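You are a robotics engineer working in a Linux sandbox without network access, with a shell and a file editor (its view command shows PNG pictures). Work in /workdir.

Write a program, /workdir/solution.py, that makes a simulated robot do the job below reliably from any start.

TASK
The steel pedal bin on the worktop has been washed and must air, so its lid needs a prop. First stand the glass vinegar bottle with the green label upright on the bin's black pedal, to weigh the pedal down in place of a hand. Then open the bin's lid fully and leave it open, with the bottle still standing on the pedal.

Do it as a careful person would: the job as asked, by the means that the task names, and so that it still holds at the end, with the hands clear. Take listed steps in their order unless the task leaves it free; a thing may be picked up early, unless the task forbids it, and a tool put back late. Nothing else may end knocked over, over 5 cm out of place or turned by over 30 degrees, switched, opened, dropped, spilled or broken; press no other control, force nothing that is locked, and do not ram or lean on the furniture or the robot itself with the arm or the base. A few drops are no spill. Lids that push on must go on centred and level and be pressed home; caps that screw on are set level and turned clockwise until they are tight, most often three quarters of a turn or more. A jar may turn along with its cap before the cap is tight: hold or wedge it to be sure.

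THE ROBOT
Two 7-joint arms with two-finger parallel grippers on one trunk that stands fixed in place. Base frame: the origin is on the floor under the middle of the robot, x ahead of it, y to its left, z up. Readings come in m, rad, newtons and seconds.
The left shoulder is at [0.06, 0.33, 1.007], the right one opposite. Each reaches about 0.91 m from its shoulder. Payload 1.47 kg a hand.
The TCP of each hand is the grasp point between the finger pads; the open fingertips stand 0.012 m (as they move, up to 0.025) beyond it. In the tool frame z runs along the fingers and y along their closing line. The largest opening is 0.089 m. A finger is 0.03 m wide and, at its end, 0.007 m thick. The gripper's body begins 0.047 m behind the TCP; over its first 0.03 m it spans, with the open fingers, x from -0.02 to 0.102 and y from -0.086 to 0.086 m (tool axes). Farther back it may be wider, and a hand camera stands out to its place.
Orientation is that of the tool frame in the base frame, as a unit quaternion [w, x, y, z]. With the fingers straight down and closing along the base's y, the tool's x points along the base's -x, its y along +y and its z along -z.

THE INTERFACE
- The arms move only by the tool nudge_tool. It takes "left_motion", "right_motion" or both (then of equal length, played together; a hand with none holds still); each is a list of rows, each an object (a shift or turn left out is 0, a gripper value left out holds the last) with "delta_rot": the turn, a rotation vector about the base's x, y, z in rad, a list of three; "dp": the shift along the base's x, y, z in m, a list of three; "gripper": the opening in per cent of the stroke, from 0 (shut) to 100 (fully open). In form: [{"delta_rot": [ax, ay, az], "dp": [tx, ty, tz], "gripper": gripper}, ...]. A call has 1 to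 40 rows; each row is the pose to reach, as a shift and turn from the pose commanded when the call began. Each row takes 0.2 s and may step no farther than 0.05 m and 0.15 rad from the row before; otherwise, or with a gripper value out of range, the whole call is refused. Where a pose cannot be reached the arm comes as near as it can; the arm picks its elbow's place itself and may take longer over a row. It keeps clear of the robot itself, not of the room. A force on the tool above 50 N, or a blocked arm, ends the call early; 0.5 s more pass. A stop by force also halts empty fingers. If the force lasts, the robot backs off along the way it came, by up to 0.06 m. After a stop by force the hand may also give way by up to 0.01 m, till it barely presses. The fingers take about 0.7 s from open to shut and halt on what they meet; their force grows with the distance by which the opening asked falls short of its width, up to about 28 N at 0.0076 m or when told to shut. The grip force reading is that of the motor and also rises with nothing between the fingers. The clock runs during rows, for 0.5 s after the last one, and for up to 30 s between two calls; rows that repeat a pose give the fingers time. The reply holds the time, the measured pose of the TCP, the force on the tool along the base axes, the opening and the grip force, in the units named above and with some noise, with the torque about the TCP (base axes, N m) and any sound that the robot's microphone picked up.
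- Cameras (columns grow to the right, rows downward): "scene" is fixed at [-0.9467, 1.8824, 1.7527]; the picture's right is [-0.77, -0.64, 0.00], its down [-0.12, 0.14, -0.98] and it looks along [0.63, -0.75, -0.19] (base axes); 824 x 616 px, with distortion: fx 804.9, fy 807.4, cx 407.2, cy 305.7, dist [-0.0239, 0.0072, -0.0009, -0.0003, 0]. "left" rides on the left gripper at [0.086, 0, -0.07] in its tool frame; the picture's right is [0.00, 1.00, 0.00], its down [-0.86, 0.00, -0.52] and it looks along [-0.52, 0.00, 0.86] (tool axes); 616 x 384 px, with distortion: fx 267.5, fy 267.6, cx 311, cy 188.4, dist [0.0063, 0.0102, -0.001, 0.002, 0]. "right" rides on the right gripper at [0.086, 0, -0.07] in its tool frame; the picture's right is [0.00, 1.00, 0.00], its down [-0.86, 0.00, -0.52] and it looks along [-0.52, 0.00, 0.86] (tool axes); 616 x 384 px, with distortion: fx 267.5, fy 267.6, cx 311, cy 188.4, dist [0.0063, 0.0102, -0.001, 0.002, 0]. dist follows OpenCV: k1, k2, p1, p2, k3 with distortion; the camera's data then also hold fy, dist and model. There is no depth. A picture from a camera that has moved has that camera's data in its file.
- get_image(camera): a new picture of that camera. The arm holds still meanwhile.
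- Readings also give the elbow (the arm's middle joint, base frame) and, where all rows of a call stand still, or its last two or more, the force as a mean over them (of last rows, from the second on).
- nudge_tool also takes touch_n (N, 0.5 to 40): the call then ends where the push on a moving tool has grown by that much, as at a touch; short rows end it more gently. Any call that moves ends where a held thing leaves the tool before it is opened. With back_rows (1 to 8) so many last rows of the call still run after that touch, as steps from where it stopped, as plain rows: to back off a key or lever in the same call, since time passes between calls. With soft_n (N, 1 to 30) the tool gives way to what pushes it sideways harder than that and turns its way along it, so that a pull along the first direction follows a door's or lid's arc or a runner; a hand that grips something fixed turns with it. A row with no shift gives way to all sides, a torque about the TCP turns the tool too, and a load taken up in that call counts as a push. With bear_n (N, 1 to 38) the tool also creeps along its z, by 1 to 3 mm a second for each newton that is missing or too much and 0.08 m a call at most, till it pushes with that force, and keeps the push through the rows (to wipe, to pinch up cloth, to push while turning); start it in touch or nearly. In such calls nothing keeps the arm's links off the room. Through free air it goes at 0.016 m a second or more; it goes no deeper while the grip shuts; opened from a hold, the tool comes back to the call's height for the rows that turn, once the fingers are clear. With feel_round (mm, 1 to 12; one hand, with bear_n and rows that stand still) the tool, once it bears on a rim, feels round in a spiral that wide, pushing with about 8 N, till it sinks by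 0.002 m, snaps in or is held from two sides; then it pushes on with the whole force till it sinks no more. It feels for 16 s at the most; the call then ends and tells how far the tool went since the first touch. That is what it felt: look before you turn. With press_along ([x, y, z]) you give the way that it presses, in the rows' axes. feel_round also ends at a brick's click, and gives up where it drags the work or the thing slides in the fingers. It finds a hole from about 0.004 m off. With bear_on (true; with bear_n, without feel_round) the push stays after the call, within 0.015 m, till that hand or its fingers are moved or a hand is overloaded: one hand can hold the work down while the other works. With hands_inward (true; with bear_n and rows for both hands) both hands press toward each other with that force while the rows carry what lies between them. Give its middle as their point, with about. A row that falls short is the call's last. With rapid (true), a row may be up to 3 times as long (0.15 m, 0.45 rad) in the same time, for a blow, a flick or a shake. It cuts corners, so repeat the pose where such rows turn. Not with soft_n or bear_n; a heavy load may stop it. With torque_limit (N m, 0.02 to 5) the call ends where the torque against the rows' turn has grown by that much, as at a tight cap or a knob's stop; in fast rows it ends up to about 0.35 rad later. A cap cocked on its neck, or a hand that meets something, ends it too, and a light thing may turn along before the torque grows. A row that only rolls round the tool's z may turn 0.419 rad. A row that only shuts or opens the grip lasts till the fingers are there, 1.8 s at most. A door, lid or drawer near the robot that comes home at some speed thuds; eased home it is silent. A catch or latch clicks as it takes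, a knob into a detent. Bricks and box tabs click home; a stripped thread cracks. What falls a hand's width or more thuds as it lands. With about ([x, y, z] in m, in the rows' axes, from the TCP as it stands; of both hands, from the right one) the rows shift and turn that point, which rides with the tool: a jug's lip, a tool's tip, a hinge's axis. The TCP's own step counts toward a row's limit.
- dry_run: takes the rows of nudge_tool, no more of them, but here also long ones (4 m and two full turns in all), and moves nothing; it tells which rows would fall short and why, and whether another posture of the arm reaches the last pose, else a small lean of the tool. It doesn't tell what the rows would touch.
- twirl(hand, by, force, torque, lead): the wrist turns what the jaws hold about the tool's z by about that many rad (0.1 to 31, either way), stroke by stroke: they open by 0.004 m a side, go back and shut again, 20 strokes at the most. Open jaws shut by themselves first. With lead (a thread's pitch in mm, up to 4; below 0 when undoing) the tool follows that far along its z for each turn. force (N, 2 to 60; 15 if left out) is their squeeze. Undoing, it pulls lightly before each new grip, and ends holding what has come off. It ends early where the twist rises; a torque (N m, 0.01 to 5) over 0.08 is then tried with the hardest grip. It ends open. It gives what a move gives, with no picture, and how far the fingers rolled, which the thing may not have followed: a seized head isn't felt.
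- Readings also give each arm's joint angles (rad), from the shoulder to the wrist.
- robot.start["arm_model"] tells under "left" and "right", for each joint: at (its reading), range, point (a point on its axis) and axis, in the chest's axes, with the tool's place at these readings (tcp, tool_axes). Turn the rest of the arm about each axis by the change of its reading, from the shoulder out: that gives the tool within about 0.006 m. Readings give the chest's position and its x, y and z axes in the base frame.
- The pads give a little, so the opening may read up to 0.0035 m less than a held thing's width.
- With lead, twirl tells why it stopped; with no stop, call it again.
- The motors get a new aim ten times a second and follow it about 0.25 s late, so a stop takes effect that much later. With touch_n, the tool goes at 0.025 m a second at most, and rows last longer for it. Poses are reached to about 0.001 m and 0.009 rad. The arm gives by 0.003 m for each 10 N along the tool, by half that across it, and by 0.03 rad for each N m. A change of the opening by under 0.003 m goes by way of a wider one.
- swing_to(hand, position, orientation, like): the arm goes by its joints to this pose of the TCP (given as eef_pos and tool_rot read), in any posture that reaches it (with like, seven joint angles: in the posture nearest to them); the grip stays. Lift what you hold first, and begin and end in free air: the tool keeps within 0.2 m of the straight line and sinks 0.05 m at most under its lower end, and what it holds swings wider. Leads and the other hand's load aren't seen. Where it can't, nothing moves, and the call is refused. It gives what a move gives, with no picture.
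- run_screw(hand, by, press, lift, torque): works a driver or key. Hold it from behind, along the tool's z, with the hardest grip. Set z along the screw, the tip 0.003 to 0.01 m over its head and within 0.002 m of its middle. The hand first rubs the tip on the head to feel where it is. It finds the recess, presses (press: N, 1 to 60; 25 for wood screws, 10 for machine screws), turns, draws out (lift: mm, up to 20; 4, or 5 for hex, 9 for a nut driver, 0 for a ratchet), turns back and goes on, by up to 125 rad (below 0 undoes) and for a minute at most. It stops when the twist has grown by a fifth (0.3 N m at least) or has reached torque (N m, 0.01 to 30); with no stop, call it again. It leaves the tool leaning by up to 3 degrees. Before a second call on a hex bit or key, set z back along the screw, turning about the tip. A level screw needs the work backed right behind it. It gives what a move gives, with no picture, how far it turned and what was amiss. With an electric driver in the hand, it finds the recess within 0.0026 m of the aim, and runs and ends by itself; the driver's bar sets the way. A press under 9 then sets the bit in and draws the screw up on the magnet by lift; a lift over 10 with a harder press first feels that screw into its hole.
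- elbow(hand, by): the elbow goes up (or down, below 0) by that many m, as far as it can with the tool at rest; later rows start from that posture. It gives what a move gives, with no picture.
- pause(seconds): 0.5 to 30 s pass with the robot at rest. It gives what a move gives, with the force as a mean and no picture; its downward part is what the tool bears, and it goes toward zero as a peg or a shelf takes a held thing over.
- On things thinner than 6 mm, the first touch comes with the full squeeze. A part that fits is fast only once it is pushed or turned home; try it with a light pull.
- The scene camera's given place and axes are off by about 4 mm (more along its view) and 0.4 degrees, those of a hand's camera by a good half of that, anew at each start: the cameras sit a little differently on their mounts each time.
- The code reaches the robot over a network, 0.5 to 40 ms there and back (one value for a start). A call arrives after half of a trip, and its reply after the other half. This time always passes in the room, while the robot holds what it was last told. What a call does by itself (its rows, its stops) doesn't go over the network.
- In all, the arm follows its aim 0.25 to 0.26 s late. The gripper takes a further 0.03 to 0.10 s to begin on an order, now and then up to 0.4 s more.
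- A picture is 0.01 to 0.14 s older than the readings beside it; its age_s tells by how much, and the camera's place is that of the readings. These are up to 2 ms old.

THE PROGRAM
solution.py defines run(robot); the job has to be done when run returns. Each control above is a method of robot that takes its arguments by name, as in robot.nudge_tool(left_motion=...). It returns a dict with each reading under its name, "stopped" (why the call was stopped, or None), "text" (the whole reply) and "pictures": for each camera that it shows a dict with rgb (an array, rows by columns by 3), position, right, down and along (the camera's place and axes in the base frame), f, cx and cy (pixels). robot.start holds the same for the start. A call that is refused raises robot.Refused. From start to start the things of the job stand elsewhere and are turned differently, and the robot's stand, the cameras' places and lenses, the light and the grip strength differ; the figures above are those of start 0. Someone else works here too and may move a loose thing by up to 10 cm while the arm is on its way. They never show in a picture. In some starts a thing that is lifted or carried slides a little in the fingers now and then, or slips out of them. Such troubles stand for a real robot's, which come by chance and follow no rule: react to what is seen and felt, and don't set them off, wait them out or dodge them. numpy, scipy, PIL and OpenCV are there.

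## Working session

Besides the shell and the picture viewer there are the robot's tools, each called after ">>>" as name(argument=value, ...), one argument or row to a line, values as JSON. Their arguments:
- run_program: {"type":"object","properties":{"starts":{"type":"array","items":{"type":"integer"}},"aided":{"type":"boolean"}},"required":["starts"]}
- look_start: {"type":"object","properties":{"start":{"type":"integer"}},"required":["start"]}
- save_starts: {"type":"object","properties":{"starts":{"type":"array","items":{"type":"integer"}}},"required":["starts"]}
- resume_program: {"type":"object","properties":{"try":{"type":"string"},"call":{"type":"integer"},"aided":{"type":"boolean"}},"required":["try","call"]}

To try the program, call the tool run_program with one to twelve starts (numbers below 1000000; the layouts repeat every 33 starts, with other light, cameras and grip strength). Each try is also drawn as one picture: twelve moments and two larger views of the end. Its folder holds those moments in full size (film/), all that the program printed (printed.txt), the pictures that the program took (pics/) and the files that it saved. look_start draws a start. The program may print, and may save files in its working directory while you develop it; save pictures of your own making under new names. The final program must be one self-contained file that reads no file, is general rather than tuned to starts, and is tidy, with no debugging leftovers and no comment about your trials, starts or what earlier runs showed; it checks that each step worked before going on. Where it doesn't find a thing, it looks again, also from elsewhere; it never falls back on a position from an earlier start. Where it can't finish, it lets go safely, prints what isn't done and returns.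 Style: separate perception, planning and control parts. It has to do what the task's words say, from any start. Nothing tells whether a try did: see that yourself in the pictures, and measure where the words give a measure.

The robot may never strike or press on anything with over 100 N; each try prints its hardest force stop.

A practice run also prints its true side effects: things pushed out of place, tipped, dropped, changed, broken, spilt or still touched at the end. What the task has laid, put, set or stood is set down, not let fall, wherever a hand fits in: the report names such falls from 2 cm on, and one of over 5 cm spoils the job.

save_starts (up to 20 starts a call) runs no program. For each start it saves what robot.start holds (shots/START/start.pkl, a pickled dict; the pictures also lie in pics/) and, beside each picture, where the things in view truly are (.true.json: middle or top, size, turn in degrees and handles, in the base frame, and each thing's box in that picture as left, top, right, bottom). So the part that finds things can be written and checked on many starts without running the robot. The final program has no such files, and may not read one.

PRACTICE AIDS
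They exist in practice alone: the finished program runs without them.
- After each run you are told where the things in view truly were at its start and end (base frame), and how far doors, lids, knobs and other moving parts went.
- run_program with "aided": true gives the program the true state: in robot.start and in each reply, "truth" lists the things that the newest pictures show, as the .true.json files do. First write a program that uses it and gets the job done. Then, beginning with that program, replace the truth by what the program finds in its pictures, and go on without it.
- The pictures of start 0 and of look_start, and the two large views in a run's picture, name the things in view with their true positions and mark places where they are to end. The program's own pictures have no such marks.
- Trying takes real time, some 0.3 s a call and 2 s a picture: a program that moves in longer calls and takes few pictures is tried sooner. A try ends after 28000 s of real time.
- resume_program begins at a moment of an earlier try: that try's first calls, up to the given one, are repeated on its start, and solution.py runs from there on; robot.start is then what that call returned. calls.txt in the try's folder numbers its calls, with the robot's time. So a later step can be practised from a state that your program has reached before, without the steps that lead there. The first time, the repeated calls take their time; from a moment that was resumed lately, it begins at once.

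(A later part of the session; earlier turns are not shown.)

```bash
cd /workdir/dev; cat p1_perception.py
```

```text
# ======================================================================================
# Perception: things are found by laying the edges of their known shapes on the pictures
# ======================================================================================

# An edge is a row of point (3), tangent (3) and kind. The kinds: any contrast; darker on
# its right-hand side in the picture; greener on that side.
ANY, DARK, GREEN = range(3)
FAINT = np.array([0.012, 0.02, 0.008])  # for each kind, the slope per pixel that counts half
DIRECTIONS = 12


def sample(image, pixels):
    flat = pixels.reshape(len(pixels), -1, 2).astype(np.float32)
    return cv2.remap(image, flat, None, cv2.INTER_LINEAR).reshape(pixels.shape[:-1] + image.shape[2:])


class View:
    """A picture with its camera and the spheres round what the robot has in the way."""

    def __init__(self, picture, spheres):
        self.eye = np.array(picture["position"], float)
        self.axes = np.array([picture[name] for name in ("right", "down", "along")], float)
        self.focal = np.array([picture["f"], picture.get("fy", picture["f"])])
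        self.centre = np.array([picture["cx"], picture["cy"]])
        self.distortion = picture.get("dist", np.zeros(5))
        self.rgb = cv2.GaussianBlur(np.asarray(picture["rgb"], np.float32) / 255, (0, 0), 0.7)
        self.size = np.array(self.rgb.shape[1::-1])
        self.spheres = spheres

    @cached_property
    def greenness(self):
        red, green, blue = cv2.split(self.rgb)
        return np.maximum(green - np.maximum(red, blue), 0)

    @cached_property
    def slopes(self):
        """Slopes to the right and downward of three colours, brightness and greenness."""
        tone = np.log(self.rgb + 0.1)
        layers = cv2.split(tone) + (tone.mean(2), self.greenness)
        return [np.dstack([cv2.Sobel(layer, -1, 1, 0), cv2.Sobel(layer, -1, 0, 1)]) / 8 for layer in layers]

    @cached_property
    def free_range(self):
        """How far one sees before the robot is in the way, for each fourth row and column."""
        columns, rows = np.meshgrid(*(np.arange(0, size, 4) for size in self.size))
        flat = (np.dstack([columns, rows]) - self.centre) / self.focal
        rays = unit(np.dstack([flat, np.ones(rows.shape)]) @ self.axes)
        free = np.full(rows.shape, np.inf)
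        for offset, radius in zip(self.spheres[:, :3] - self.eye, self.spheres[:, 3]):
            distance = np.linalg.norm(offset)
            if distance > radius:
                free[(rays @ offset > np.sqrt(distance ** 2 - radius ** 2)) & (free > distance)] = distance
        return free

    @cached_property
    def edge_evidence(self):
        """For each direction and pixel: how much more of an edge is there than round about."""
        slopes = np.array(self.slopes[:3])
        slope = np.take_along_axis(slopes, (slopes ** 2).sum(3, keepdims=True).argmax(0)[None], 0)[0]
        ridge = cv2.Canny(*cv2.split((4000 * slope).astype(np.int16)), 20, 20, L2gradient=True) > 0
        square = (slope ** 2).sum(2)
        strength, angle = ridge * square / (square + FAINT[ANY] ** 2), np.arctan2(slope[..., 1], slope[..., 0])
        layers = []
        for direction in np.arange(DIRECTIONS) * np.pi / DIRECTIONS:
            aligned = (strength * np.maximum(0, np.cos(2 * (angle - direction))) ** 4).astype(np.float32)
            near = cv2.GaussianBlur(cv2.dilate(aligned, np.ones((5, 5))), (0, 0), 1.5)
            layers.append(near - cv2.blur(near, (41, 41)))
        return np.array(layers)

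    def project(self, points):
        local = (points - self.eye) @ self.axes.T
        depth = np.maximum(local[..., 2], 1e-3)
        x, y = np.clip(local[..., 0] / depth, -3, 3), np.clip(local[..., 1] / depth, -3, 3)
        k1, k2, p1, p2, k3 = self.distortion
        square = x * x + y * y
        gain = 1 + square * (k1 + square * (k2 + square * k3)) + 2 * (p1 * y + p2 * x)
        pixels = np.stack([x * gain + p2 * square, y * gain + p1 * square], -1) * self.focal + self.centre
        return np.where(local[..., 2:] > 1e-3, pixels, -100.0)

    def locate(self, points):
        """The points' pixels, the nearest whole columns and rows, and which points can be seen."""
        pixels = self.project(points)
        whole = np.clip(pixels, 0, self.size - 1).round().astype(int)
        column, row = whole[..., 0], whole[..., 1]
        inside = ((pixels > 3) & (pixels < self.size - 4)).all(-1)
        free = self.free_range[row // 4, column // 4] > np.linalg.norm(points - self.eye, axis=-1)
        return pixels, column, row, inside & free

    def normals(self, points, tangents, pixels):
        """The directions in the picture to the right-hand side of edges."""
        return unit(self.project(points + 0.001 * tangents) - pixels)[..., ::-1] * [-1, 1]

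    def evidence(self, points, tangents):
        """The edge evidence at edges that may lie a few pixels off; 0 where they cannot be seen."""
        pixels, column, row, seen = self.locate(points)
        normals = self.normals(points, tangents, pixels)
        direction = np.round(np.arctan2(normals[..., 1], normals[..., 0]) * DIRECTIONS / np.pi).astype(int)
        return self.edge_evidence[direction % DIRECTIONS, row, column] * seen

    def crossings(self, pixels, normals, kinds, reach):
        """Where picture edges of the right kind cross these normals, in pixels along them, and how clearly."""
        steps = np.arange(-reach - 1, reach + 2.0)
        along = normals[:, ::-1] * [1, -1]
        line = pixels[:, None] + steps[:, None] * normals[:, None]
        strip = line[:, :, None] + np.array([-2, 0, 2])[:, None] * along[:, None, None]
        slopes = np.array([sample(slope, strip).mean(2) for slope in self.slopes])
        across, aside = (np.einsum("cnsk,nk->cns", slopes, axis) for axis in (normals, along))
        rows = np.arange(len(kinds))
        across = np.array([np.sqrt((across[:3] ** 2).mean(0)), -across[3], across[4]]).clip(0)[kinds, rows]
        aside = np.array([np.sqrt((aside[:3] ** 2).mean(0)), aside[3], aside[4]])[kinds, rows]
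        before, at, after = across[:, :-2], across[:, 1:-1], across[:, 2:]
        peak = (at > before) & (at >= after)
        offsets = steps[1:-1] + peak * (after - before) / np.maximum(4 * at - 2 * before - 2 * after, 1e-9)
        return offsets, peak * at ** 2 / (at ** 2 + 8 * aside[:, 1:-1] ** 2 + FAINT[kinds, None] ** 2)


# -------------------------------------------------------------------------- shapes


def curve(points, kind=ANY):
    """Edges along a line of points."""
    return np.column_stack([(points[1:] + points[:-1]) / 2, unit(np.diff(points, axis=0)),
                            np.full(len(points) - 1, kind)])


def resampled(points, count, measured=None):
    length = np.r_[0, np.cumsum(np.linalg.norm(np.diff(points if measured is None else measured, axis=0), axis=1))]
    return np.column_stack([np.interp(np.linspace(0, length[-1], count + 1), length, axis) for axis in points.T])


def ring(radius, height, angles):
    return np.asarray(radius)[..., None] * heading(angles) + np.asarray(height)[..., None] * UP


def lathed(profile):
    return np.vstack([ring(radius, height, np.radians(np.arange(0, 360, 5))) for radius, height in profile])


def plate(corners, rounding, heights):
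    """A flat part from the (out, side) middles of its rounded corners on one side."""
    return np.vstack([ring(rounding, height, np.radians(np.arange(0, 360, 20))) + [out, sense * side, 0]
                      for out, side in corners for sense in (1, -1) for height in heights])


def outline(solid, eye, count, kind=ANY):
    """The outline of a convex solid, with the solid on its right-hand side."""
    rays = solid - eye
    ahead = unit(rays.mean(0))
    right = unit(np.cross(ahead, np.eye(3)[np.abs(ahead).argmin()]))
    flat = rays @ np.column_stack([right, np.cross(ahead, right)]) / np.maximum(rays @ ahead, 0.01)[:, None]
    hull = cv2.convexHull((1000 * flat).astype(np.float32), clockwise=False, returnPoints=False).ravel()
    hull = np.r_[hull, hull[0]]
    return curve(resampled(solid[hull], count, flat[hull]), kind)


def flanks(profile, eye, count):
    """The two contours of an upright turned shape with this (radius, height) profile."""
    radius, height = resampled(np.array(profile), count).T
    cosine = (radius + np.gradient(radius, height) * (eye[2] - height)) / np.hypot(*eye[:2])
    seen = np.abs(cosine[1:] + cosine[:-1]) < 1.8
    half = np.arccos(np.clip(cosine, -1, 1))
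    return np.vstack([curve(ring(radius, height, bearing(eye) + sense * half))[seen] for sense in (1, -1)])


def band_edge(radius, height, eye, count, dark_side):
    """The near part of a level circle on the bin; the black band lies above it (1) or below (-1)."""
    half = np.arccos(min(radius / np.hypot(*eye[:2]), 0.9)) - 0.1
    return curve(ring(radius, height, bearing(eye) - dark_side * np.linspace(-half, half, count + 1)), DARK)


FOOT_RING = (0.125, 0.023)
RING_BOTTOM = (0.1226, 0.3378)
RING_TOP = (0.124, 0.3483)
LID_SOLID = lathed([(LID_RADIUS, 0.349), (LID_RADIUS, 0.358), (0.106, 0.374), (0.06, 0.383), (0.01, LID_TOP)])
TAB_SOLID = plate([(0.112, 0.035), (0.1375, 0.029)], 0.006, (0.3525, 0.3565))
PEDAL_SOLID = plate([(0.138, 0.0357), (0.163, 0.0357)], 0.012, (0.036, PEDAL_TOP))
CAP_SOLID = lathed([(0.0152, 0.214), (0.0152, 0.2343), (0.0137, 0.2368)]) - CAP_MIDDLE * UP
GLASS = np.array([(0.0333, 0.006), (0.0333, 0.118), (0.0325, 0.135), (0.029, 0.15), (0.02, 0.175), (0.0145, 0.19),
                  (0.013, 0.198), (0.013, 0.209)]) - [0, CAP_MIDDLE]


def clear_of_bin(points, eye):
    """Which points the bin does not hide from the eye, all in the bin's axes."""
    ray = eye - points
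    rise = np.clip((BIN_HEIGHT + 0.01 - points[..., 2]) / np.maximum(ray[..., 2], 1e-6), 0, 1)
    share = np.clip(-(points * ray)[..., :2].sum(-1) / (ray[..., :2] ** 2).sum(-1), 0, rise)
    return np.linalg.norm((points + share[..., None] * ray)[..., :2], axis=-1) > BIN_RADIUS


def body_edges(eye):
    """The edges of the bin's round body; like all shapes, in its own axes and as seen from the eye."""
    return np.vstack([flanks([(BIN_RADIUS, 0.035), (BIN_RADIUS, 0.33)], eye, 36),
                      band_edge(*FOOT_RING, eye, 16, -1), band_edge(*RING_BOTTOM, eye, 32, 1)])


def shut_bin_edges(eye):
    lid = outline(LID_SOLID, eye, 64)
    return np.vstack([body_edges(eye), band_edge(*RING_TOP, eye, 24, -1), lid[lid[:, 2] > 0.351]])


def pedal_edges(eye):
    edges = outline(PEDAL_SOLID, eye, 32)
    return edges[clear_of_bin(edges[:, :3], eye)]


def tab_edges(eye):
    edges = outline(TAB_SOLID, eye, 24)
    root = curve(ring(LID_RADIUS, 0.355, np.linspace(0.3, -0.3, 11)), DARK)
    edges = np.vstack([edges[np.hypot(edges[:, 0], edges[:, 1]) > LID_RADIUS], root[root[:, 2] < eye[2]]])
    return edges[clear_of_bin(edges[:, :3], eye)]


def whole_bin_edges(eye):
    return np.vstack([shut_bin_edges(eye), pedal_edges(eye), tab_edges(eye)])


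def lid_edges(eye):
    return np.vstack([outline(LID_SOLID, eye, 64), tab_edges(eye)])


def cap_edges(eye):
    """The bottle's own axes have their origin in the middle of its cap."""
    return outline(CAP_SOLID, eye, 40, GREEN)


def bottle_edges(eye):
    return np.vstack([cap_edges(eye), flanks(GLASS, eye, 40)])


# -------------------------------------------------------------------------- matching


def laid_on(view, shape, origin, axes):
    """The edges of a shape in this pose that the view can see: points, pixels, normals and kinds."""
    edges = shape((view.eye - origin) @ axes)
    points = origin + edges[:, :3] @ axes.T
    pixels, _, _, seen = view.locate(points)
    normals = view.normals(points, edges[:, 3:6] @ axes.T, pixels)
    return points[seen], pixels[seen], normals[seen], edges[seen, 6].astype(int)


def support(view, shape, origin, axes, slack=1.0):
    """How many of a shape's edges the picture bears out, and how many it could show."""
    _, pixels, normals, kinds = laid_on(view, shape, origin, axes)
    if not len(pixels):
        return 0.0, 0
    offsets, clarity = view.crossings(pixels, normals, kinds, int(2 * slack) + 1)
    return (clarity * np.exp(-0.5 * (offsets / slack) ** 2)).max(1).sum(), len(pixels)


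def fit(view, shape, origin, axes, spread, reach):
    """Move a shape until its edges lie on the picture's, looking for them this many pixels to each side.

    spread tells how far it may have shifted along, and turned about, the base's axes.
    """
    moved = np.zeros(6)
    for span in (reach, max(reach // 3, 3), 3):
        points, pixels, normals, kinds = laid_on(view, shape, origin, axes)
        if len(points) < 12:
            break
        offsets, clarity = view.crossings(pixels, normals, kinds, span)
        motions = [*np.eye(3), *(np.cross(axis, points - origin) for axis in np.eye(3))]
        jacobian = spread * np.column_stack([((view.project(points + 1e-4 * motion) - pixels) * normals).sum(1) / 1e-4
                                             for motion in motions])
        step = np.zeros(6)
        for slack in np.geomspace(span / 2, max(span / 8, 0.7), 8):
            match = clarity ** 2 * np.exp(-0.5 * ((offsets - (jacobian @ step)[:, None]) / slack) ** 2)
            match /= (match.sum(1, keepdims=True) + 0.15) * 3 * slack ** 2
            step = np.linalg.solve((jacobian.T * match.sum(1)) @ jacobian + np.eye(6),
                                   jacobian.T @ (match * offsets).sum(1) - moved)
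        moved += step
        origin, axes = origin + (spread * step)[:3], turn((spread * step)[3:]) @ axes
    return origin, axes


def evidence_map(view, shape, places):
    """The edge evidence for an upright round shape at each of these places, all at one height."""
    toward = view.eye - places
    distance = np.maximum(np.hypot(toward[:, 0], toward[:, 1]), 0.02)
    band = np.round(8 * np.log(distance))
    total = np.zeros(len(places))
    for chosen in (band == value for value in np.unique(band)):
        edges = shape(np.array([distance[chosen].mean(), 0, toward[0, 2]]))
        out = unit(toward[chosen] * [1, 1, 0])
        axes = np.stack([out, np.cross(UP, out), np.broadcast_to(UP, out.shape)], 1)
        total[chosen] = view.evidence(places[chosen, None] + edges[:, :3] @ axes, edges[:, 3:6] @ axes).sum(1)
    return total


def grid(centre, half, step):
    offsets = np.arange(-half, half + step / 2, step)
    return centre + np.array([(x, y, 0) for x in offsets for y in offsets])


def peaks(places, scores, apart, count):
    """The indices of the best places that lie this far apart."""
    scores, found = scores.copy(), []
    for _ in range(count):
        found.append(scores.argmax())
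        scores[np.linalg.norm(places - places[found[-1]], axis=1) < apart] = -np.inf
    return found


def greenness_at(view, caps, bin_):
    """How much greener the picture is on a cap at each of these places than round it, and which can be seen."""
    sight = unit(caps - view.eye)
    across = unit(np.cross(sight, UP))
    plane = np.stack([across, np.cross(sight, across)], 1)
    circle = heading(np.radians(np.arange(0, 360, 45)))[:, :2]
    inner, outer = (sample(view.greenness, view.project(caps[:, None] + radius * circle @ plane)).mean(1)
                    for radius in (0.5 * CAP_RADIUS, 1.6 * CAP_RADIUS))
    return inner - outer, view.locate(caps)[3] & clear_of_bin(bin_.to_local(caps), bin_.to_local(view.eye))


def best_fit(view, shape, origins, axes, spread, reach):
    """The best of the fits begun at these origins: its pose, its edges borne out and those in view."""
    poses = [fit(view, shape, origin, axes, np.array(spread), reach) for origin in origins]
    return max(((*pose, *support(view, shape, *pose)) for pose in poses), key=lambda result: result[2])


# -------------------------------------------------------------------------- the things


def find_bin(views, places):
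    """The one among these places on the worktop where the bin clearly stands, or None."""
    scores = sum(evidence_map(view, shut_bin_edges, places) for view in views)
    best, second = peaks(places, scores, 0.08, 2)
    return places[best] if scores[best] > max(40, 1.4 * scores[second]) else None


def fit_bin(view, near):
    """The shut bin, from a close view of it and its pedal, or None."""
    places = grid(near * [1, 1, 0] + WORKTOP_HEIGHT * UP, 0.15, 0.006)
    starts = [places[k] + rise * UP for k in peaks(places, evidence_map(view, shut_bin_edges, places), 0.015, 2)
              for rise in (-0.006, 0, 0.006)]
    foot, _, found, count = best_fit(view, shut_bin_edges, starts, np.eye(3), (0.01, 0.01, 0.004, 0, 0, 0), 6)
    if found < max(45, 0.38 * count):
        return None
    fronts = bearing(view.eye - foot) + np.radians(np.arange(-100, 101, 2))
    scores = np.array([sum(support(view, shape, foot, turn(front * UP), 1.5)[0] for shape in (pedal_edges, tab_edges))
                       for front in fronts])
    best, second = peaks(fronts[:, None], scores, 0.4, 2)
    if scores[best] < max(20, 1.25 * scores[second]):
        return None
    foot, axes = fit(view, whole_bin_edges, foot, turn(fronts[best] * UP), np.array([0.004] * 3 + [0, 0, 0.05]), 4)
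    return Bin(foot, bearing(axes[:, 0]))


def track_bin(view, bin_):
    """The bin as this view has it, if it is still about where it was; else None."""
    starts = [bin_.foot + unit(view.eye - bin_.foot) * [along, along, 0] for along in (0, -0.006, 0.006)]
    foot, _, found, count = best_fit(view, body_edges, starts, bin_.axes, (0.004, 0.004, 0.002, 0, 0, 0), 7)
    return replace(bin_, foot=foot) if found > max(10, 0.3 * count) else None


def fit_bottle(view, bottle, shift, tilt=0.0):
    """The bottle, looked for within about this shift and tilt of where it is thought to be, or None."""
    distance = np.linalg.norm(bottle.cap - view.eye)
    reach = int(np.clip(2 * shift * view.focal[0] / distance, 5, 30))
    axes = turn(np.cross(UP, bottle.axis))
    cap, _ = fit(view, cap_edges, bottle.cap, axes, np.array([shift] * 3 + [0] * 3), reach)
    cap, axes = fit(view, bottle_edges, cap, axes, np.array([0.003] * 3 + [tilt, tilt, 0]), 6 if tilt == 0 else 9)
    (green, edges), (found, count) = (support(view, shape, cap, axes, 1.5) for shape in (cap_edges, bottle_edges))
    NOTE('fb %.0f/%d %.0f/%d'%(green,edges,found-green,count-edges))
    if green < max(8, 0.4 * edges) or found - green < 0.3 * (count - edges):
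        return None
    return Bottle(cap, axes[:, 2])


def triangulate(guess, spread, sightings):
    """The point that best fits a guess and (eye, point) sightings, which are surer of direction than of range."""
    weights, points = [np.diag(np.array(spread) ** -2.0)], [guess]
    for eye, point in sightings:
        along = np.outer(unit(point - eye), unit(point - eye))
        weights.append(((np.eye(3) - along) / 0.004 ** 2 + along / 0.06 ** 2) / np.sum((point - eye) ** 2))
        points.append(point)
    return np.linalg.solve(sum(weights), sum(weight @ point for weight, point in zip(weights, points)))


def find_bottle(views, bin_):
    """The bottle that stands on the worktop or the pedal, or None; the views have to agree on it."""
    local = grid(np.zeros(3), 0.7, 0.006)
    local = local[(np.abs(local[:, 0]) < 0.26) & (np.hypot(local[:, 0], local[:, 1]) > BIN_RADIUS + 0.02)]
    over_pedal = (local[:, 0] > 0) & (local[:, 0] < PEDAL_EDGE) & (np.abs(local[:, 1]) < PEDAL_HALF_WIDTH)
    caps = bin_.to_base(local + np.outer(CAP_MIDDLE + PEDAL_TOP * over_pedal, UP))
    for view in views[::-1]:
        green, seen = greenness_at(view, caps, bin_)
        for k in peaks(caps, green * seen, 0.04, 5):
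            bottle = fit_bottle(view, Bottle(caps[k]), 0.004) if green[k] * seen[k] > 0.05 else None
            if bottle is None:
                continue
            checks = [greenness_at(other, grid(bottle.cap, 0.012, 0.006), bin_) for other in views]
            if all(there.max() > 0.04 or not clear.all() for there, clear in checks):
                return bottle
    return None


def lid_angle(views, bin_):
    """How far the lid is seen to stand open; 0 if no raised lid is seen."""
    angles = np.radians(np.arange(25, 105))
    scores = np.zeros(len(angles))
    for k, angle in enumerate(angles):
        pose = bin_.to_base(on_lid(np.zeros(3), angle)), bin_.axes @ turn([0, -angle, 0])
        scores[k] = sum(support(view, lid_edges, *pose, 3.0)[0] for view in views)
    best, second = peaks(angles[:, None], scores, 0.25, 2)
    NOTE('lid',np.degrees(angles[[best,second]]),scores[[best,second]])
    return angles[best] if scores[best] > max(18, 1.3 * scores[second]) else 0.0


def NOTE(*a): pass
```

```bash
cd /workdir/dev; cat p2_planning.py
```

```text
# ======================================================================================
# Planning
# ======================================================================================

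# Spheres round the links of the left arm, stretched upward, from its shoulder:
# link, x, y, z, radius. The right arm is its mirror image.
ARM_SPHERES = np.array([
    (0, 0, 0, -0.20, 0.062), (0, 0, 0, -0.12, 0.056),
    (1, 0, 0, -0.06, 0.056), (1, 0, 0, 0, 0.058), (1, 0, -0.06, 0, 0.058),
    (2, 0, -0.08, 0, 0.055), (2, 0, -0.08, 0.055, 0.055), (2, 0, -0.072, 0.11, 0.058),
    (2, 0, -0.01, 0.115, 0.058), (2, 0, 0, 0.17, 0.052),
    (3, 0, 0, 0.22, 0.052), (3, 0.045, -0.022, 0.285, 0.056), (3, 0.052, 0.05, 0.293, 0.054),
    (4, 0.052, 0.07, 0.293, 0.052), (4, 0.015, 0.07, 0.335, 0.05), (4, -0.02, 0.062, 0.38, 0.052),
    (4, -0.025, 0, 0.385, 0.052), (4, -0.025, 0, 0.44, 0.048),
    (5, -0.025, 0, 0.49, 0.046), (5, -0.025, 0.045, 0.53, 0.04), (5, -0.025, 0.06, 0.585, 0.038),
    (5, -0.025, 0.05, 0.635, 0.046),
    (6, -0.025, -0.015, 0.635, 0.052), (6, -0.101, 0, 0.625, 0.052), (6, -0.101, 0, 0.69, 0.046)])

# Spheres round the hand in the tool frame: x, y, z, radius, share of the opening added to y.
HAND_SPHERES = np.array([
    (0, 0, -0.135, 0.046, 0), (0, 0.017, -0.092, 0.036, 0), (0, -0.017, -0.092, 0.036, 0),
    (0.086, 0, -0.072, 0.028, 0), (0.05, 0, -0.11, 0.02, 0),
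    (0, 0.034, -0.062, 0.022, 0.35), (0, -0.034, -0.062, 0.022, -0.35),
    (0, 0.008, -0.028, 0.016, 0.5), (0, -0.008, -0.028, 0.016, -0.5),
    (0, 0.0, 0.004, 0.016, 0.5), (0, 0.0, 0.004, 0.016, -0.5)])

# Smaller spheres along one finger, with y from its pad: x, y, z, radius.
FINGER_SPHERES = np.array([(x, 0.006, z, 0.0065) for x in (-0.01, 0, 0.01) for z in (-0.02, -0.008, 0.004, 0.014)]
                          + [(0, 0.017, -0.034, 0.017)])

SPHERE_LINK = np.r_[ARM_SPHERES[:, 0], np.full(len(HAND_SPHERES), 7)].astype(int)
SPHERE_RADIUS = np.r_[ARM_SPHERES[:, 4], HAND_SPHERES[:, 3]]
IS_FINGER = np.arange(len(SPHERE_LINK)) >= len(SPHERE_LINK) - 4
IS_MOBILE = SPHERE_LINK >= 3
SPHERE_MARGIN = np.where(SPHERE_LINK == 7, 0.003, 0.025)
SELF_PAIRS = np.array([(i, j) for i, a in enumerate(SPHERE_LINK) for j, b in enumerate(SPHERE_LINK)
                       if b - a >= 3]).T

MAST = np.array([(-0.10, 0, z, 0.04) for z in np.arange(0.85, 1.5, 0.05)] + [(-0.08, 0, 1.55, 0.11)])
STRAIGHT_ELBOW = 0.55
ROUTE_BOWS = ((0, 0), (0.07, 0), (0.17, 0), (0.05, -0.08), (0.05, 0.1), (0.15, -0.08), (0.17, 0.12))  # up, outward

GRIP_HEIGHT = BOTTLE_HEIGHT - 0.018
APPROACH = 0.14
RETREAT = 0.105
APPROACH_SLOPE = np.radians(55)
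APPROACH_OPENING = 0.066
RELEASE_OPENING = 0.053
CARRY_LIFT = 0.018
HOVER_LIFT = 0.015
AT_WALL = np.array([0.1525, 0.016, PEDAL_TOP])
OVER_PEDAL = AT_WALL + [0.0075, 0, 0]
BESIDE_PEDAL = np.array([0.162, 0.097, 0.0])
FOOT_SWING = np.radians(4.0)  # more than it takes to bring the foot from OVER_PEDAL to the wall

TAB_HOLD = np.array([0.130, 0.0, BIN_HEIGHT + 0.003])
LID_RELEASED = np.radians(62)  # past the angle at which the bottle outweighs the lid
LID_NEARLY_OPEN = np.radians(88)
LID_OVERTRAVEL = np.radians(98)


def least_motion(jacobian, error):
    gram = jacobian @ jacobian.transpose(0, 2, 1) + 2.5e-5 * np.eye(6)
    return (jacobian.transpose(0, 2, 1) @ np.linalg.solve(gram, error[..., None]))[..., 0]


class Chain:
    """Kinematics of one arm, for many postures at once."""

    def __init__(self, side, start):
        model = start["arm_model"][side]
        chest, axes = np.array(start["chest position"]), np.array(start["chest axes"])
        self.point = chest + np.array(model["point"]) @ axes
        self.axis = unit(np.array(model["axis"]) @ axes)
        self.tcp = chest + np.array(model["tcp"]) @ axes
        self.tool = Rotation.from_matrix((np.array(model["tool_axes"]) @ axes).T).as_matrix()
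        self.at = np.array(model["at"])
        self.shoulder = self.point[1]
        self.low, self.high = (np.array(model["range"]) + [0.05, -0.05]).T
        self.skew = np.cross(np.eye(3), self.axis[:, None, :])
        rot, shift = self.links(np.zeros((1, 7)))
        link = SPHERE_LINK[:len(ARM_SPHERES)]
        stretched = self.shoulder + ARM_SPHERES[:, 1:4] * [1, 1 if side == "left" else -1, 1]
        self.arm_centres = np.einsum("kji,kj->ki", rot[0, link], stretched - shift[0, link])

    def links(self, q):
        """Each link's turn and shift from where the model has it."""
        rot = np.tile(np.eye(3), (len(q), 8, 1, 1))
        shift = np.zeros((len(q), 8, 3))
        for i, (skew, point) in enumerate(zip(self.skew, self.point)):
            angle = (q[:, i] - self.at[i])[:, None, None]
            joint = np.eye(3) + np.sin(angle) * skew + (1 - np.cos(angle)) * (skew @ skew)
            rot[:, i + 1] = rot[:, i] @ joint
            shift[:, i + 1] = shift[:, i] + (rot[:, i] - rot[:, i + 1]) @ point
        return rot, shift

    def pose(self, q):
        """The tool's positions and orientations, and the Jacobians."""
        rot, shift = self.links(q)
        position = rot[:, 7] @ self.tcp + shift[:, 7]
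        axis = np.einsum("nkij,kj->nki", rot[:, :7], self.axis)
        point = np.einsum("nkij,kj->nki", rot[:, :7], self.point) + shift[:, :7]
        jacobian = np.concatenate([np.cross(axis, position[:, None] - point), axis], 2)
        return position, rot[:, 7] @ self.tool, jacobian.transpose(0, 2, 1)

    def spheres(self, q, opening):
        rot, shift = self.links(q)
        hand = HAND_SPHERES[:, :3] + np.outer(HAND_SPHERES[:, 4], [0, opening, 0])
        centres = np.vstack([self.arm_centres, self.tcp + hand @ self.tool.T])
        return np.einsum("nkij,kj->nki", rot[:, SPHERE_LINK], centres) + shift[:, SPHERE_LINK]

    def step(self, q, position, orientation):
        """The least joint motion toward the poses, as the arm itself picks it, and the error left before it."""
        now, rot, jacobian = self.pose(q)
        gap = orientation @ rot.transpose(0, 2, 1)
        sine = 0.5 * (gap - gap.transpose(0, 2, 1))[:, [2, 0, 1], [1, 2, 0]]
        angle = np.arctan2(np.linalg.norm(sine, axis=1), (np.trace(gap, axis1=1, axis2=2) - 1) / 2)
        error = np.hstack([position - now, unit(sine) * angle[:, None]])
        change = least_motion(jacobian, error)
        allowed = np.clip(q + change, self.low, self.high) - q
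        at_stop = np.abs(allowed - change) > 1e-9
        if at_stop.any():
            forced = allowed * at_stop
            change = forced + least_motion(jacobian * ~at_stop[:, None], error - (jacobian @ forced[..., None])[..., 0])
        change /= np.maximum(1, np.abs(change).max(1, keepdims=True) / 0.5)
        return q + change, np.linalg.norm(error * [1, 1, 1, 0.2, 0.2, 0.2], axis=1)

    def elbow_height(self, q):
        rot, shift = self.links(q)
        return (rot[:, 3] @ self.point[3] + shift[:, 3])[:, 2]

    def elbow_moved(self, q, sense):
        """Postures with the same tool poses and the elbow moved up (sense 1) or down (-1) by a stretch."""
        position, orientation, _ = self.pose(q)
        for _ in range(5):
            free = 0.12 * np.linalg.svd(self.pose(q)[2])[2][:, -1]
            gain = sense * (self.elbow_height(q + free) - self.elbow_height(q - free))
            moved = q + free * np.sign(gain)[:, None]
            able = (np.abs(gain) > 0.005) & (np.minimum(moved - self.low, self.high - moved).min(1) > 0)
            q = self.step(np.where(able[:, None], moved, q), position, orientation)[0]
        return q


def cylinder_distance(points, centre, radius, bottom, top):
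    """Signed distance to an upright cylinder."""
    radial = np.hypot(points[..., 0] - centre[0], points[..., 1] - centre[1]) - radius
    return corner_distance(radial, np.maximum(bottom - points[..., 2], points[..., 2] - top))


def corner_distance(a, b):
    """Signed distance to the overlap of two square-set regions, from the distance to each."""
    return np.hypot(np.maximum(a, 0), np.maximum(b, 0)) + np.minimum(np.maximum(a, b), 0)


@dataclass(frozen=True)
class Room:
    """What a moving arm has to keep clear of."""
    bin: Bin
    others: np.ndarray  # spheres of the mast and the other arm
    shoulder: np.ndarray
    surveyed: bool = True  # else anything as tall as the bottle may stand anywhere
    bottle: np.ndarray | None = None  # foot of the bottle, if it stands in the way
    lid: float | None = 0.0  # its angle; None while the hand moves it

    def distance(self, points):
        local = self.bin.to_local(points)
        out, side, up = local[..., 0], local[..., 1], local[..., 2]
        parts = [up + 0.04, cylinder_distance(local, (0, 0), LID_RADIUS, 0, BIN_HEIGHT)]
        if self.surveyed:
            parts += [corner_distance(out - 0.24, up - 0.07),  # the worktop and low things on it
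                      out + 0.21,  # tall things and cupboards at its back
                      0.85 - np.abs(side)]
        else:
            reach = np.linalg.norm((points - self.shoulder)[..., :2], axis=-1)
            parts += [corner_distance(up - BOTTLE_HEIGHT, 0.3 - reach),
                      cylinder_distance(local, (0, 0), TAB_EDGE + 0.02, 0, LID_TOP)]
        if self.lid is not None:
            shut = on_lid(local, -self.lid)
            parts += [cylinder_distance(shut, (0, 0), LID_RADIUS, BIN_HEIGHT, LID_TOP),
                      cylinder_distance(shut, (0.105, 0), 0.045, BIN_HEIGHT, BIN_HEIGHT + 0.012)]
        if self.bottle is not None:
            parts += [cylinder_distance(points - self.bottle, (0, 0), BOTTLE_RADIUS + 0.008, 0, 0.17),
                      cylinder_distance(points - self.bottle, (0, 0), CAP_RADIUS + 0.008, 0, BOTTLE_HEIGHT)]
        return np.minimum.reduce(parts)

    def clearance(self, chain, q, opening):
        """The room to spare, beyond the margins, in each posture: of the arm and of the hand."""
        centres = chain.spheres(q, opening)
        free = self.distance(centres) - SPHERE_RADIUS - SPHERE_MARGIN
        free[:, ~IS_MOBILE] = 1
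        if self.lid is None:
            free[:, IS_FINGER] = 1
        square = (centres ** 2).sum(2)
        apart = square[..., None] + (self.others[:, :3] ** 2).sum(1) - 2 * centres @ self.others[:, :3].T
        apart = (np.sqrt(np.maximum(apart, 0)) - self.others[:, 3]).min(2) - SPHERE_RADIUS - 0.02
        i, j = SELF_PAIRS
        own = square[:, i] + square[:, j] - 2 * (centres @ centres.transpose(0, 2, 1))[:, i, j]
        own = (np.sqrt(np.maximum(own, 0)) - SPHERE_RADIUS[i] - SPHERE_RADIUS[j]).min(1) - 0.005
        arm = np.minimum.reduce([free[:, SPHERE_LINK < 7].min(1), apart[:, SPHERE_LINK >= 2].min(1), own])
        return arm, free[:, SPHERE_LINK == 7].min(1)


@dataclass(frozen=True)
class Option:
    """One way to do a step: its settings, the tool poses on the way and how much it is disliked."""
    settings: object
    poses: list
    cost: float = 0.0


@dataclass(frozen=True)
class Plan:
    settings: object
    route: list  # the poses that lead to the option's first pose
    moves_elbow: bool  # up or down, once there
    posture: np.ndarray  # the joints that this should give
    cost: float


def trace(chain, q, positions, orientations, room, openings, least=(0.0, 0.0)):
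    """Follow paths as the arm would; return which stay clear, their last postures and their costs."""
    alive = np.arange(len(q))
    travel, strain = np.zeros(len(q)), np.zeros(len(q))
    for t, opening in enumerate(openings):
        before = q
        for _ in range(3):
            q, error = chain.step(q, positions[alive, t], orientations[alive, t])
        limit = np.minimum(q - chain.low, chain.high - q).min(1)
        bend = q[:, 3] - STRAIGHT_ELBOW
        jump = np.abs(q - before).max(1)
        arm, hand = room.clearance(chain, q, opening)
        strain = np.maximum(strain, 60 * np.maximum(0, 0.05 - arm) + 100 * np.maximum(0, 0.015 - hand)
                            + 4 * np.maximum(0, 0.25 - limit) + 8 * np.maximum(0, 0.3 - bend)
                            + 4 * np.maximum(0, jump - 0.3))
        travel = travel + jump
        keep = (error < 0.002) & (limit > -0.01) & (bend > 0) & (jump < 0.7) & (arm > least[0]) & (hand > least[1])
        alive, q, travel, strain = alive[keep], q[keep], travel[keep], strain[keep]
        if not len(q):
            break
    return alive, q, strain + 0.15 * travel


def routes(shoulder, start, goal, count=18):
    """Paths between two poses that sweep round the shoulder: straight or bowed, turning either way."""
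    share = np.linspace(0, 1, count + 1)[1:]
    bow = np.minimum(1, 4 * np.minimum(share, 1 - share))[:, None]
    a, b = start[0] - shoulder, goal[0] - shoulder
    sweep = wrap(bearing(b) - bearing(a))
    radial = heading(bearing(a) + share * sweep)
    radius = np.interp(share, (0, 1), (np.hypot(*a[:2]), np.hypot(*b[:2])))[:, None]
    middle = shoulder + radius * radial + (a[2] + share * (b[2] - a[2]))[:, None] * UP
    short = wrap(bearing(goal[1][:, 1]) - bearing(start[1][:, 1]))
    paths = []
    for yaw in (short, short - np.copysign(2 * np.pi, short)):
        rest = turn_vector(turn(-yaw * UP) @ goal[1] @ start[1].T)
        orientations = turn(np.outer(share * yaw, UP)) @ turn(np.outer(share, rest)) @ start[1]
        paths += [(middle + bow * (lift * UP + out * radial), orientations) for lift, out in ROUTE_BOWS]
    return paths


def plan_motion(chain, q_now, opening, room, options, work_room, work_openings):
    """The best plan that leads from the present posture through one of the options, or None.

    opening and room hold on the way to an option, work_room and work_openings along its poses.
    """
    positions = np.array([[pose[0] for pose in option.poses] for option in options])
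    orientations = np.array([[pose[1] for pose in option.poses] for option in options])
    firsts = np.hstack([positions[:, 0], orientations[:, 0].reshape(-1, 9)]).round(5)
    _, leaders, group = np.unique(firsts, axis=0, return_index=True, return_inverse=True)

    start = [part[0] for part in chain.pose(q_now[None])[:2]]
    ways = [(g, *path) for g, k in enumerate(leaders) for path in routes(chain.shoulder, start, options[k].poses[0])]
    goal, way_positions, way_orientations = (np.array(part) for part in zip(*ways))
    least = [min(0.0, spare[0] - 0.003) for spare in room.clearance(chain, q_now[None], opening)]
    alive, q, cost = trace(chain, np.tile(q_now, (len(ways), 1)), way_positions, way_orientations,
                           room, [opening] * way_positions.shape[1], least)
    arrivals = []
    for k in np.argsort(cost):
        if all(goal[way] != goal[alive[k]] or np.abs(q[k] - other).max() > 0.3 for way, other, _, _ in arrivals):
            arrivals.append((alive[k], q[k], False, cost[k]))
    if not arrivals:
        return None
    level = list(arrivals)
    for sense in (1, -1):
        q = np.array([arrival[1] for arrival in level])
        for extra in (0.8, 1.2):
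            before, q = q, chain.elbow_moved(q, sense)
            arrivals += [(way, moved, True, cost + extra) for (way, _, _, cost), moved, change
                         in zip(level, q, np.abs(q - before).max(1)) if change > 0.15]

    pairs = [(k, arrival) for arrival in arrivals for k in np.flatnonzero(group.ravel() == goal[arrival[0]])]
    which = np.array([k for k, _ in pairs])
    alive, _, cost = trace(chain, np.array([arrival[1] for _, arrival in pairs]), positions[which],
                           orientations[which], work_room, work_openings)
    if not len(alive):
        return None
    cost += [options[pairs[index][0]].cost + 0.5 * pairs[index][1][3] for index in alive]
    k, (way, posture, moves_elbow, _) = pairs[alive[np.argmin(cost)]]
    route = list(zip(way_positions[way], way_orientations[way]))
    return Plan(options[k].settings, route, moves_elbow, posture, cost.min())


def tool_orientation(yaw, pitch):
    """Fingers pointing along yaw and down by pitch, closing level, with the camera below them."""
    along = np.cos(pitch) * heading(yaw) - np.sin(pitch) * UP
    across = np.cross(UP, heading(yaw))
    return np.column_stack([np.cross(across, along), across, along])


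def blend(a, b, count):
    """Evenly spaced poses that lead on from pose a to pose b."""
    spin = turn_vector(b[1] @ a[1].T)
    return [(a[0] + s * (b[0] - a[0]), turn(s * spin) @ a[1]) for s in np.linspace(0, 1, count + 1)[1:]]


def look_options(mount, target, centre, azimuth, spread, distances, heights):
    """Tool poses that aim the hand's camera at target from round about centre."""
    offset, axis = mount
    options = []
    for swing, distance, height in product(np.linspace(-spread, spread, 5), distances, heights):
        eye = centre + distance * heading(azimuth + swing) + height * UP
        sight = unit(target - eye)
        orientation = tool_orientation(bearing(sight), np.arctan2(-axis[0], axis[2]) - np.arcsin(sight[2]))
        cost = 1.5 * abs(swing) + 8 * abs(distance - distances[0]) + 6 * abs(height - heights[0])
        pose = (eye - orientation @ offset, orientation)
        options.append(Option(pose, [pose], cost))
    return options


def on_pedal(bin_, foot):
    return bin_.to_local(foot)[2] > PEDAL_TOP / 2


@dataclass(frozen=True)
class Carry:
    """How the bottle is taken by its cap and where it is brought."""
    pitch: float
    pick_yaw: float
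    swivel: float  # about the vertical, on the way
    flank: int  # from which side the pedal is reached
    to_pedal: bool  # else the bottle is set down beside the pedal, to be taken anew

    def grasp(self, foot, back=0.0):
        """The tool's pose on the cap of a standing bottle, or this far back along the approach."""
        return backed_off((foot + GRIP_HEIGHT * UP, tool_orientation(self.pick_yaw, self.pitch)), back)

    def holding(self, bin_, local, lift):
        """The tool's pose with the bottle hanging over this place."""
        foot = bin_.to_base(local * [1, self.flank, 1]) + lift * UP
        return foot + GRIP_HEIGHT * UP, tool_orientation(self.pick_yaw + self.swivel, self.pitch)

    def transfer(self, bin_, foot, count=12):
        """Poses that carry the lifted bottle round the bin to the side of the pedal."""
        if on_pedal(bin_, foot):
            return blend(self.grasp(foot + CARRY_LIFT * UP), self.holding(bin_, OVER_PEDAL, HOVER_LIFT), count)
        start = bin_.to_local(foot)[:2]
        goal = BESIDE_PEDAL[:2] * [1, self.flank]
        poses = []
        for s in np.linspace(0, 1, count + 1)[1:]:
            point = start + s * (goal - start)
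            least = min(0.178, np.linalg.norm(start) + 0.1 * s)
            point = unit(point) * max(np.linalg.norm(point), least)
            poses.append((bin_.to_base([*point, CARRY_LIFT + GRIP_HEIGHT]),
                          tool_orientation(self.pick_yaw + s * self.swivel, self.pitch)))
        return poses

    def raised(self, bin_, foot):
        """The pose from which the bottle moves in over the pedal."""
        place = OVER_PEDAL if on_pedal(bin_, foot) else BESIDE_PEDAL + PEDAL_TOP * UP
        return self.holding(bin_, place, HOVER_LIFT)

    def poses(self, bin_, foot):
        poses = [self.grasp(foot, back) for back in np.linspace(APPROACH, 0, 4)] + self.transfer(bin_, foot)
        if self.to_pedal:
            position, orientation = self.holding(bin_, AT_WALL, 0)
            poses += [self.raised(bin_, foot), self.holding(bin_, OVER_PEDAL, HOVER_LIFT),
                      (position, turn(1.5 * FOOT_SWING * bin_.axes[:, 1]) @ orientation)]
        else:
            poses += [self.holding(bin_, BESIDE_PEDAL, 0)] * 3
        return poses + [backed_off(poses[-1], back) for back in np.linspace(0, RETREAT, 4)[1:]]


CARRY_OPENINGS = [APPROACH_OPENING] * 4 + [2 * CAP_RADIUS] * 14 + [RELEASE_OPENING] * 4


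def backed_off(pose, back):
    """The pose this far back and up from a grasp."""
    position, orientation = pose
    retreat = np.sin(APPROACH_SLOPE) * UP - np.cos(APPROACH_SLOPE) * heading(bearing(orientation[:, 2]))
    return position + back * retreat, orientation


def carry_options(bin_, foot, shoulder, to_pedal):
    flank = 1 if bin_.to_local(foot)[1] >= 0 else -1
    pitches = (50, 40, 58, 30, 20) if to_pedal else (45, 30, 15, 65, 80)
    skews = (0, -15, 15, -30, 30) if to_pedal else (0, -35, 35, -70, 70)
    options = []
    for pitch, swing, skew in product(pitches, range(-75, 76, 15), skews):
        pick_yaw = bearing(foot - shoulder) + np.radians(swing)
        swivel = wrap(bin_.front + np.pi + np.radians(skew) - pick_yaw)
        carry = Carry(np.radians(pitch), pick_yaw, swivel, flank, to_pedal)
        cost = abs(pitch - 48) / 30 + (abs(skew) / 25) ** 2 * to_pedal + 0.2 * abs(swivel)
        options.append(Option(carry, carry.poses(bin_, foot), cost))
    return options


@dataclass(frozen=True)
class Opening:
    """How the shut fingers raise the lid by its tab and then push it on from inside."""
    skew: float
    first_pitch: float
    last_pitch: float
    lever: float  # from the hinge to where the lid is pushed

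    def touching(self, bin_, point, angle, turned=1.0):
        """The tool's pose with the fingertips on this point of the lid's underside."""
        pitch = self.first_pitch + turned * (self.last_pitch - self.first_pitch)
        orientation = tool_orientation(bin_.front + np.pi + self.skew, pitch)
        normal = bin_.axes @ turn([0, -angle, 0]) @ UP
        tips = FINGERTIP @ orientation.T
        edge = tips[:2].mean(0)
        return bin_.to_base(on_lid(point, angle)) - edge - ((tips - edge) @ normal).max() * normal, orientation

    def under_tab(self, bin_, back=0.0):
        position, orientation = self.touching(bin_, TAB_HOLD, 0, 0)
        return position + bin_.axes @ [back, 0, 0.2 * back - 0.016], orientation

    def raising(self, bin_, first, last, count):
        return [self.touching(bin_, TAB_HOLD, angle, angle / LID_RELEASED) for angle in np.linspace(first, last, count)]

    def pushing(self, bin_, first, last, count):
        point = [HINGE[0] + self.lever, 0, BIN_HEIGHT]
        return [self.touching(bin_, point, angle) for angle in np.linspace(first, last, count)]

    def withdrawn(self, bin_):
        position, orientation = self.pushing(bin_, LID_OPEN, LID_OPEN, 1)[0]
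        return position + 0.2 * heading(bin_.front + self.skew) + 0.02 * UP, orientation

    def poses(self, bin_, from_shut):
        poses = self.pushing(bin_, LID_RELEASED - 0.05, LID_OVERTRAVEL, 5)
        poses += blend(poses[-1], self.withdrawn(bin_), 5)
        if not from_shut:
            return blend(poses[-1], poses[0], 3) + poses
        return [self.under_tab(bin_, 0.08), self.under_tab(bin_, 0.04), self.under_tab(bin_)] + self.raising(
            bin_, 0, LID_RELEASED, 10) + poses


def opening_options(bin_, from_shut):
    options = []
    for skew, first, last, lever in product((0, -15, 15, -30, 30), (25, 15, 38), (10, -5, -18), (0.2, 0.17)):
        opening = Opening(*np.radians([skew, first, last]), lever)
        cost = (abs(skew) / 30) ** 2 + abs(first - 25) / 30 + abs(last - 10) / 50 + 10 * (0.2 - lever)
        options.append(Option(opening, opening.poses(bin_, from_shut), cost))
    return options
```

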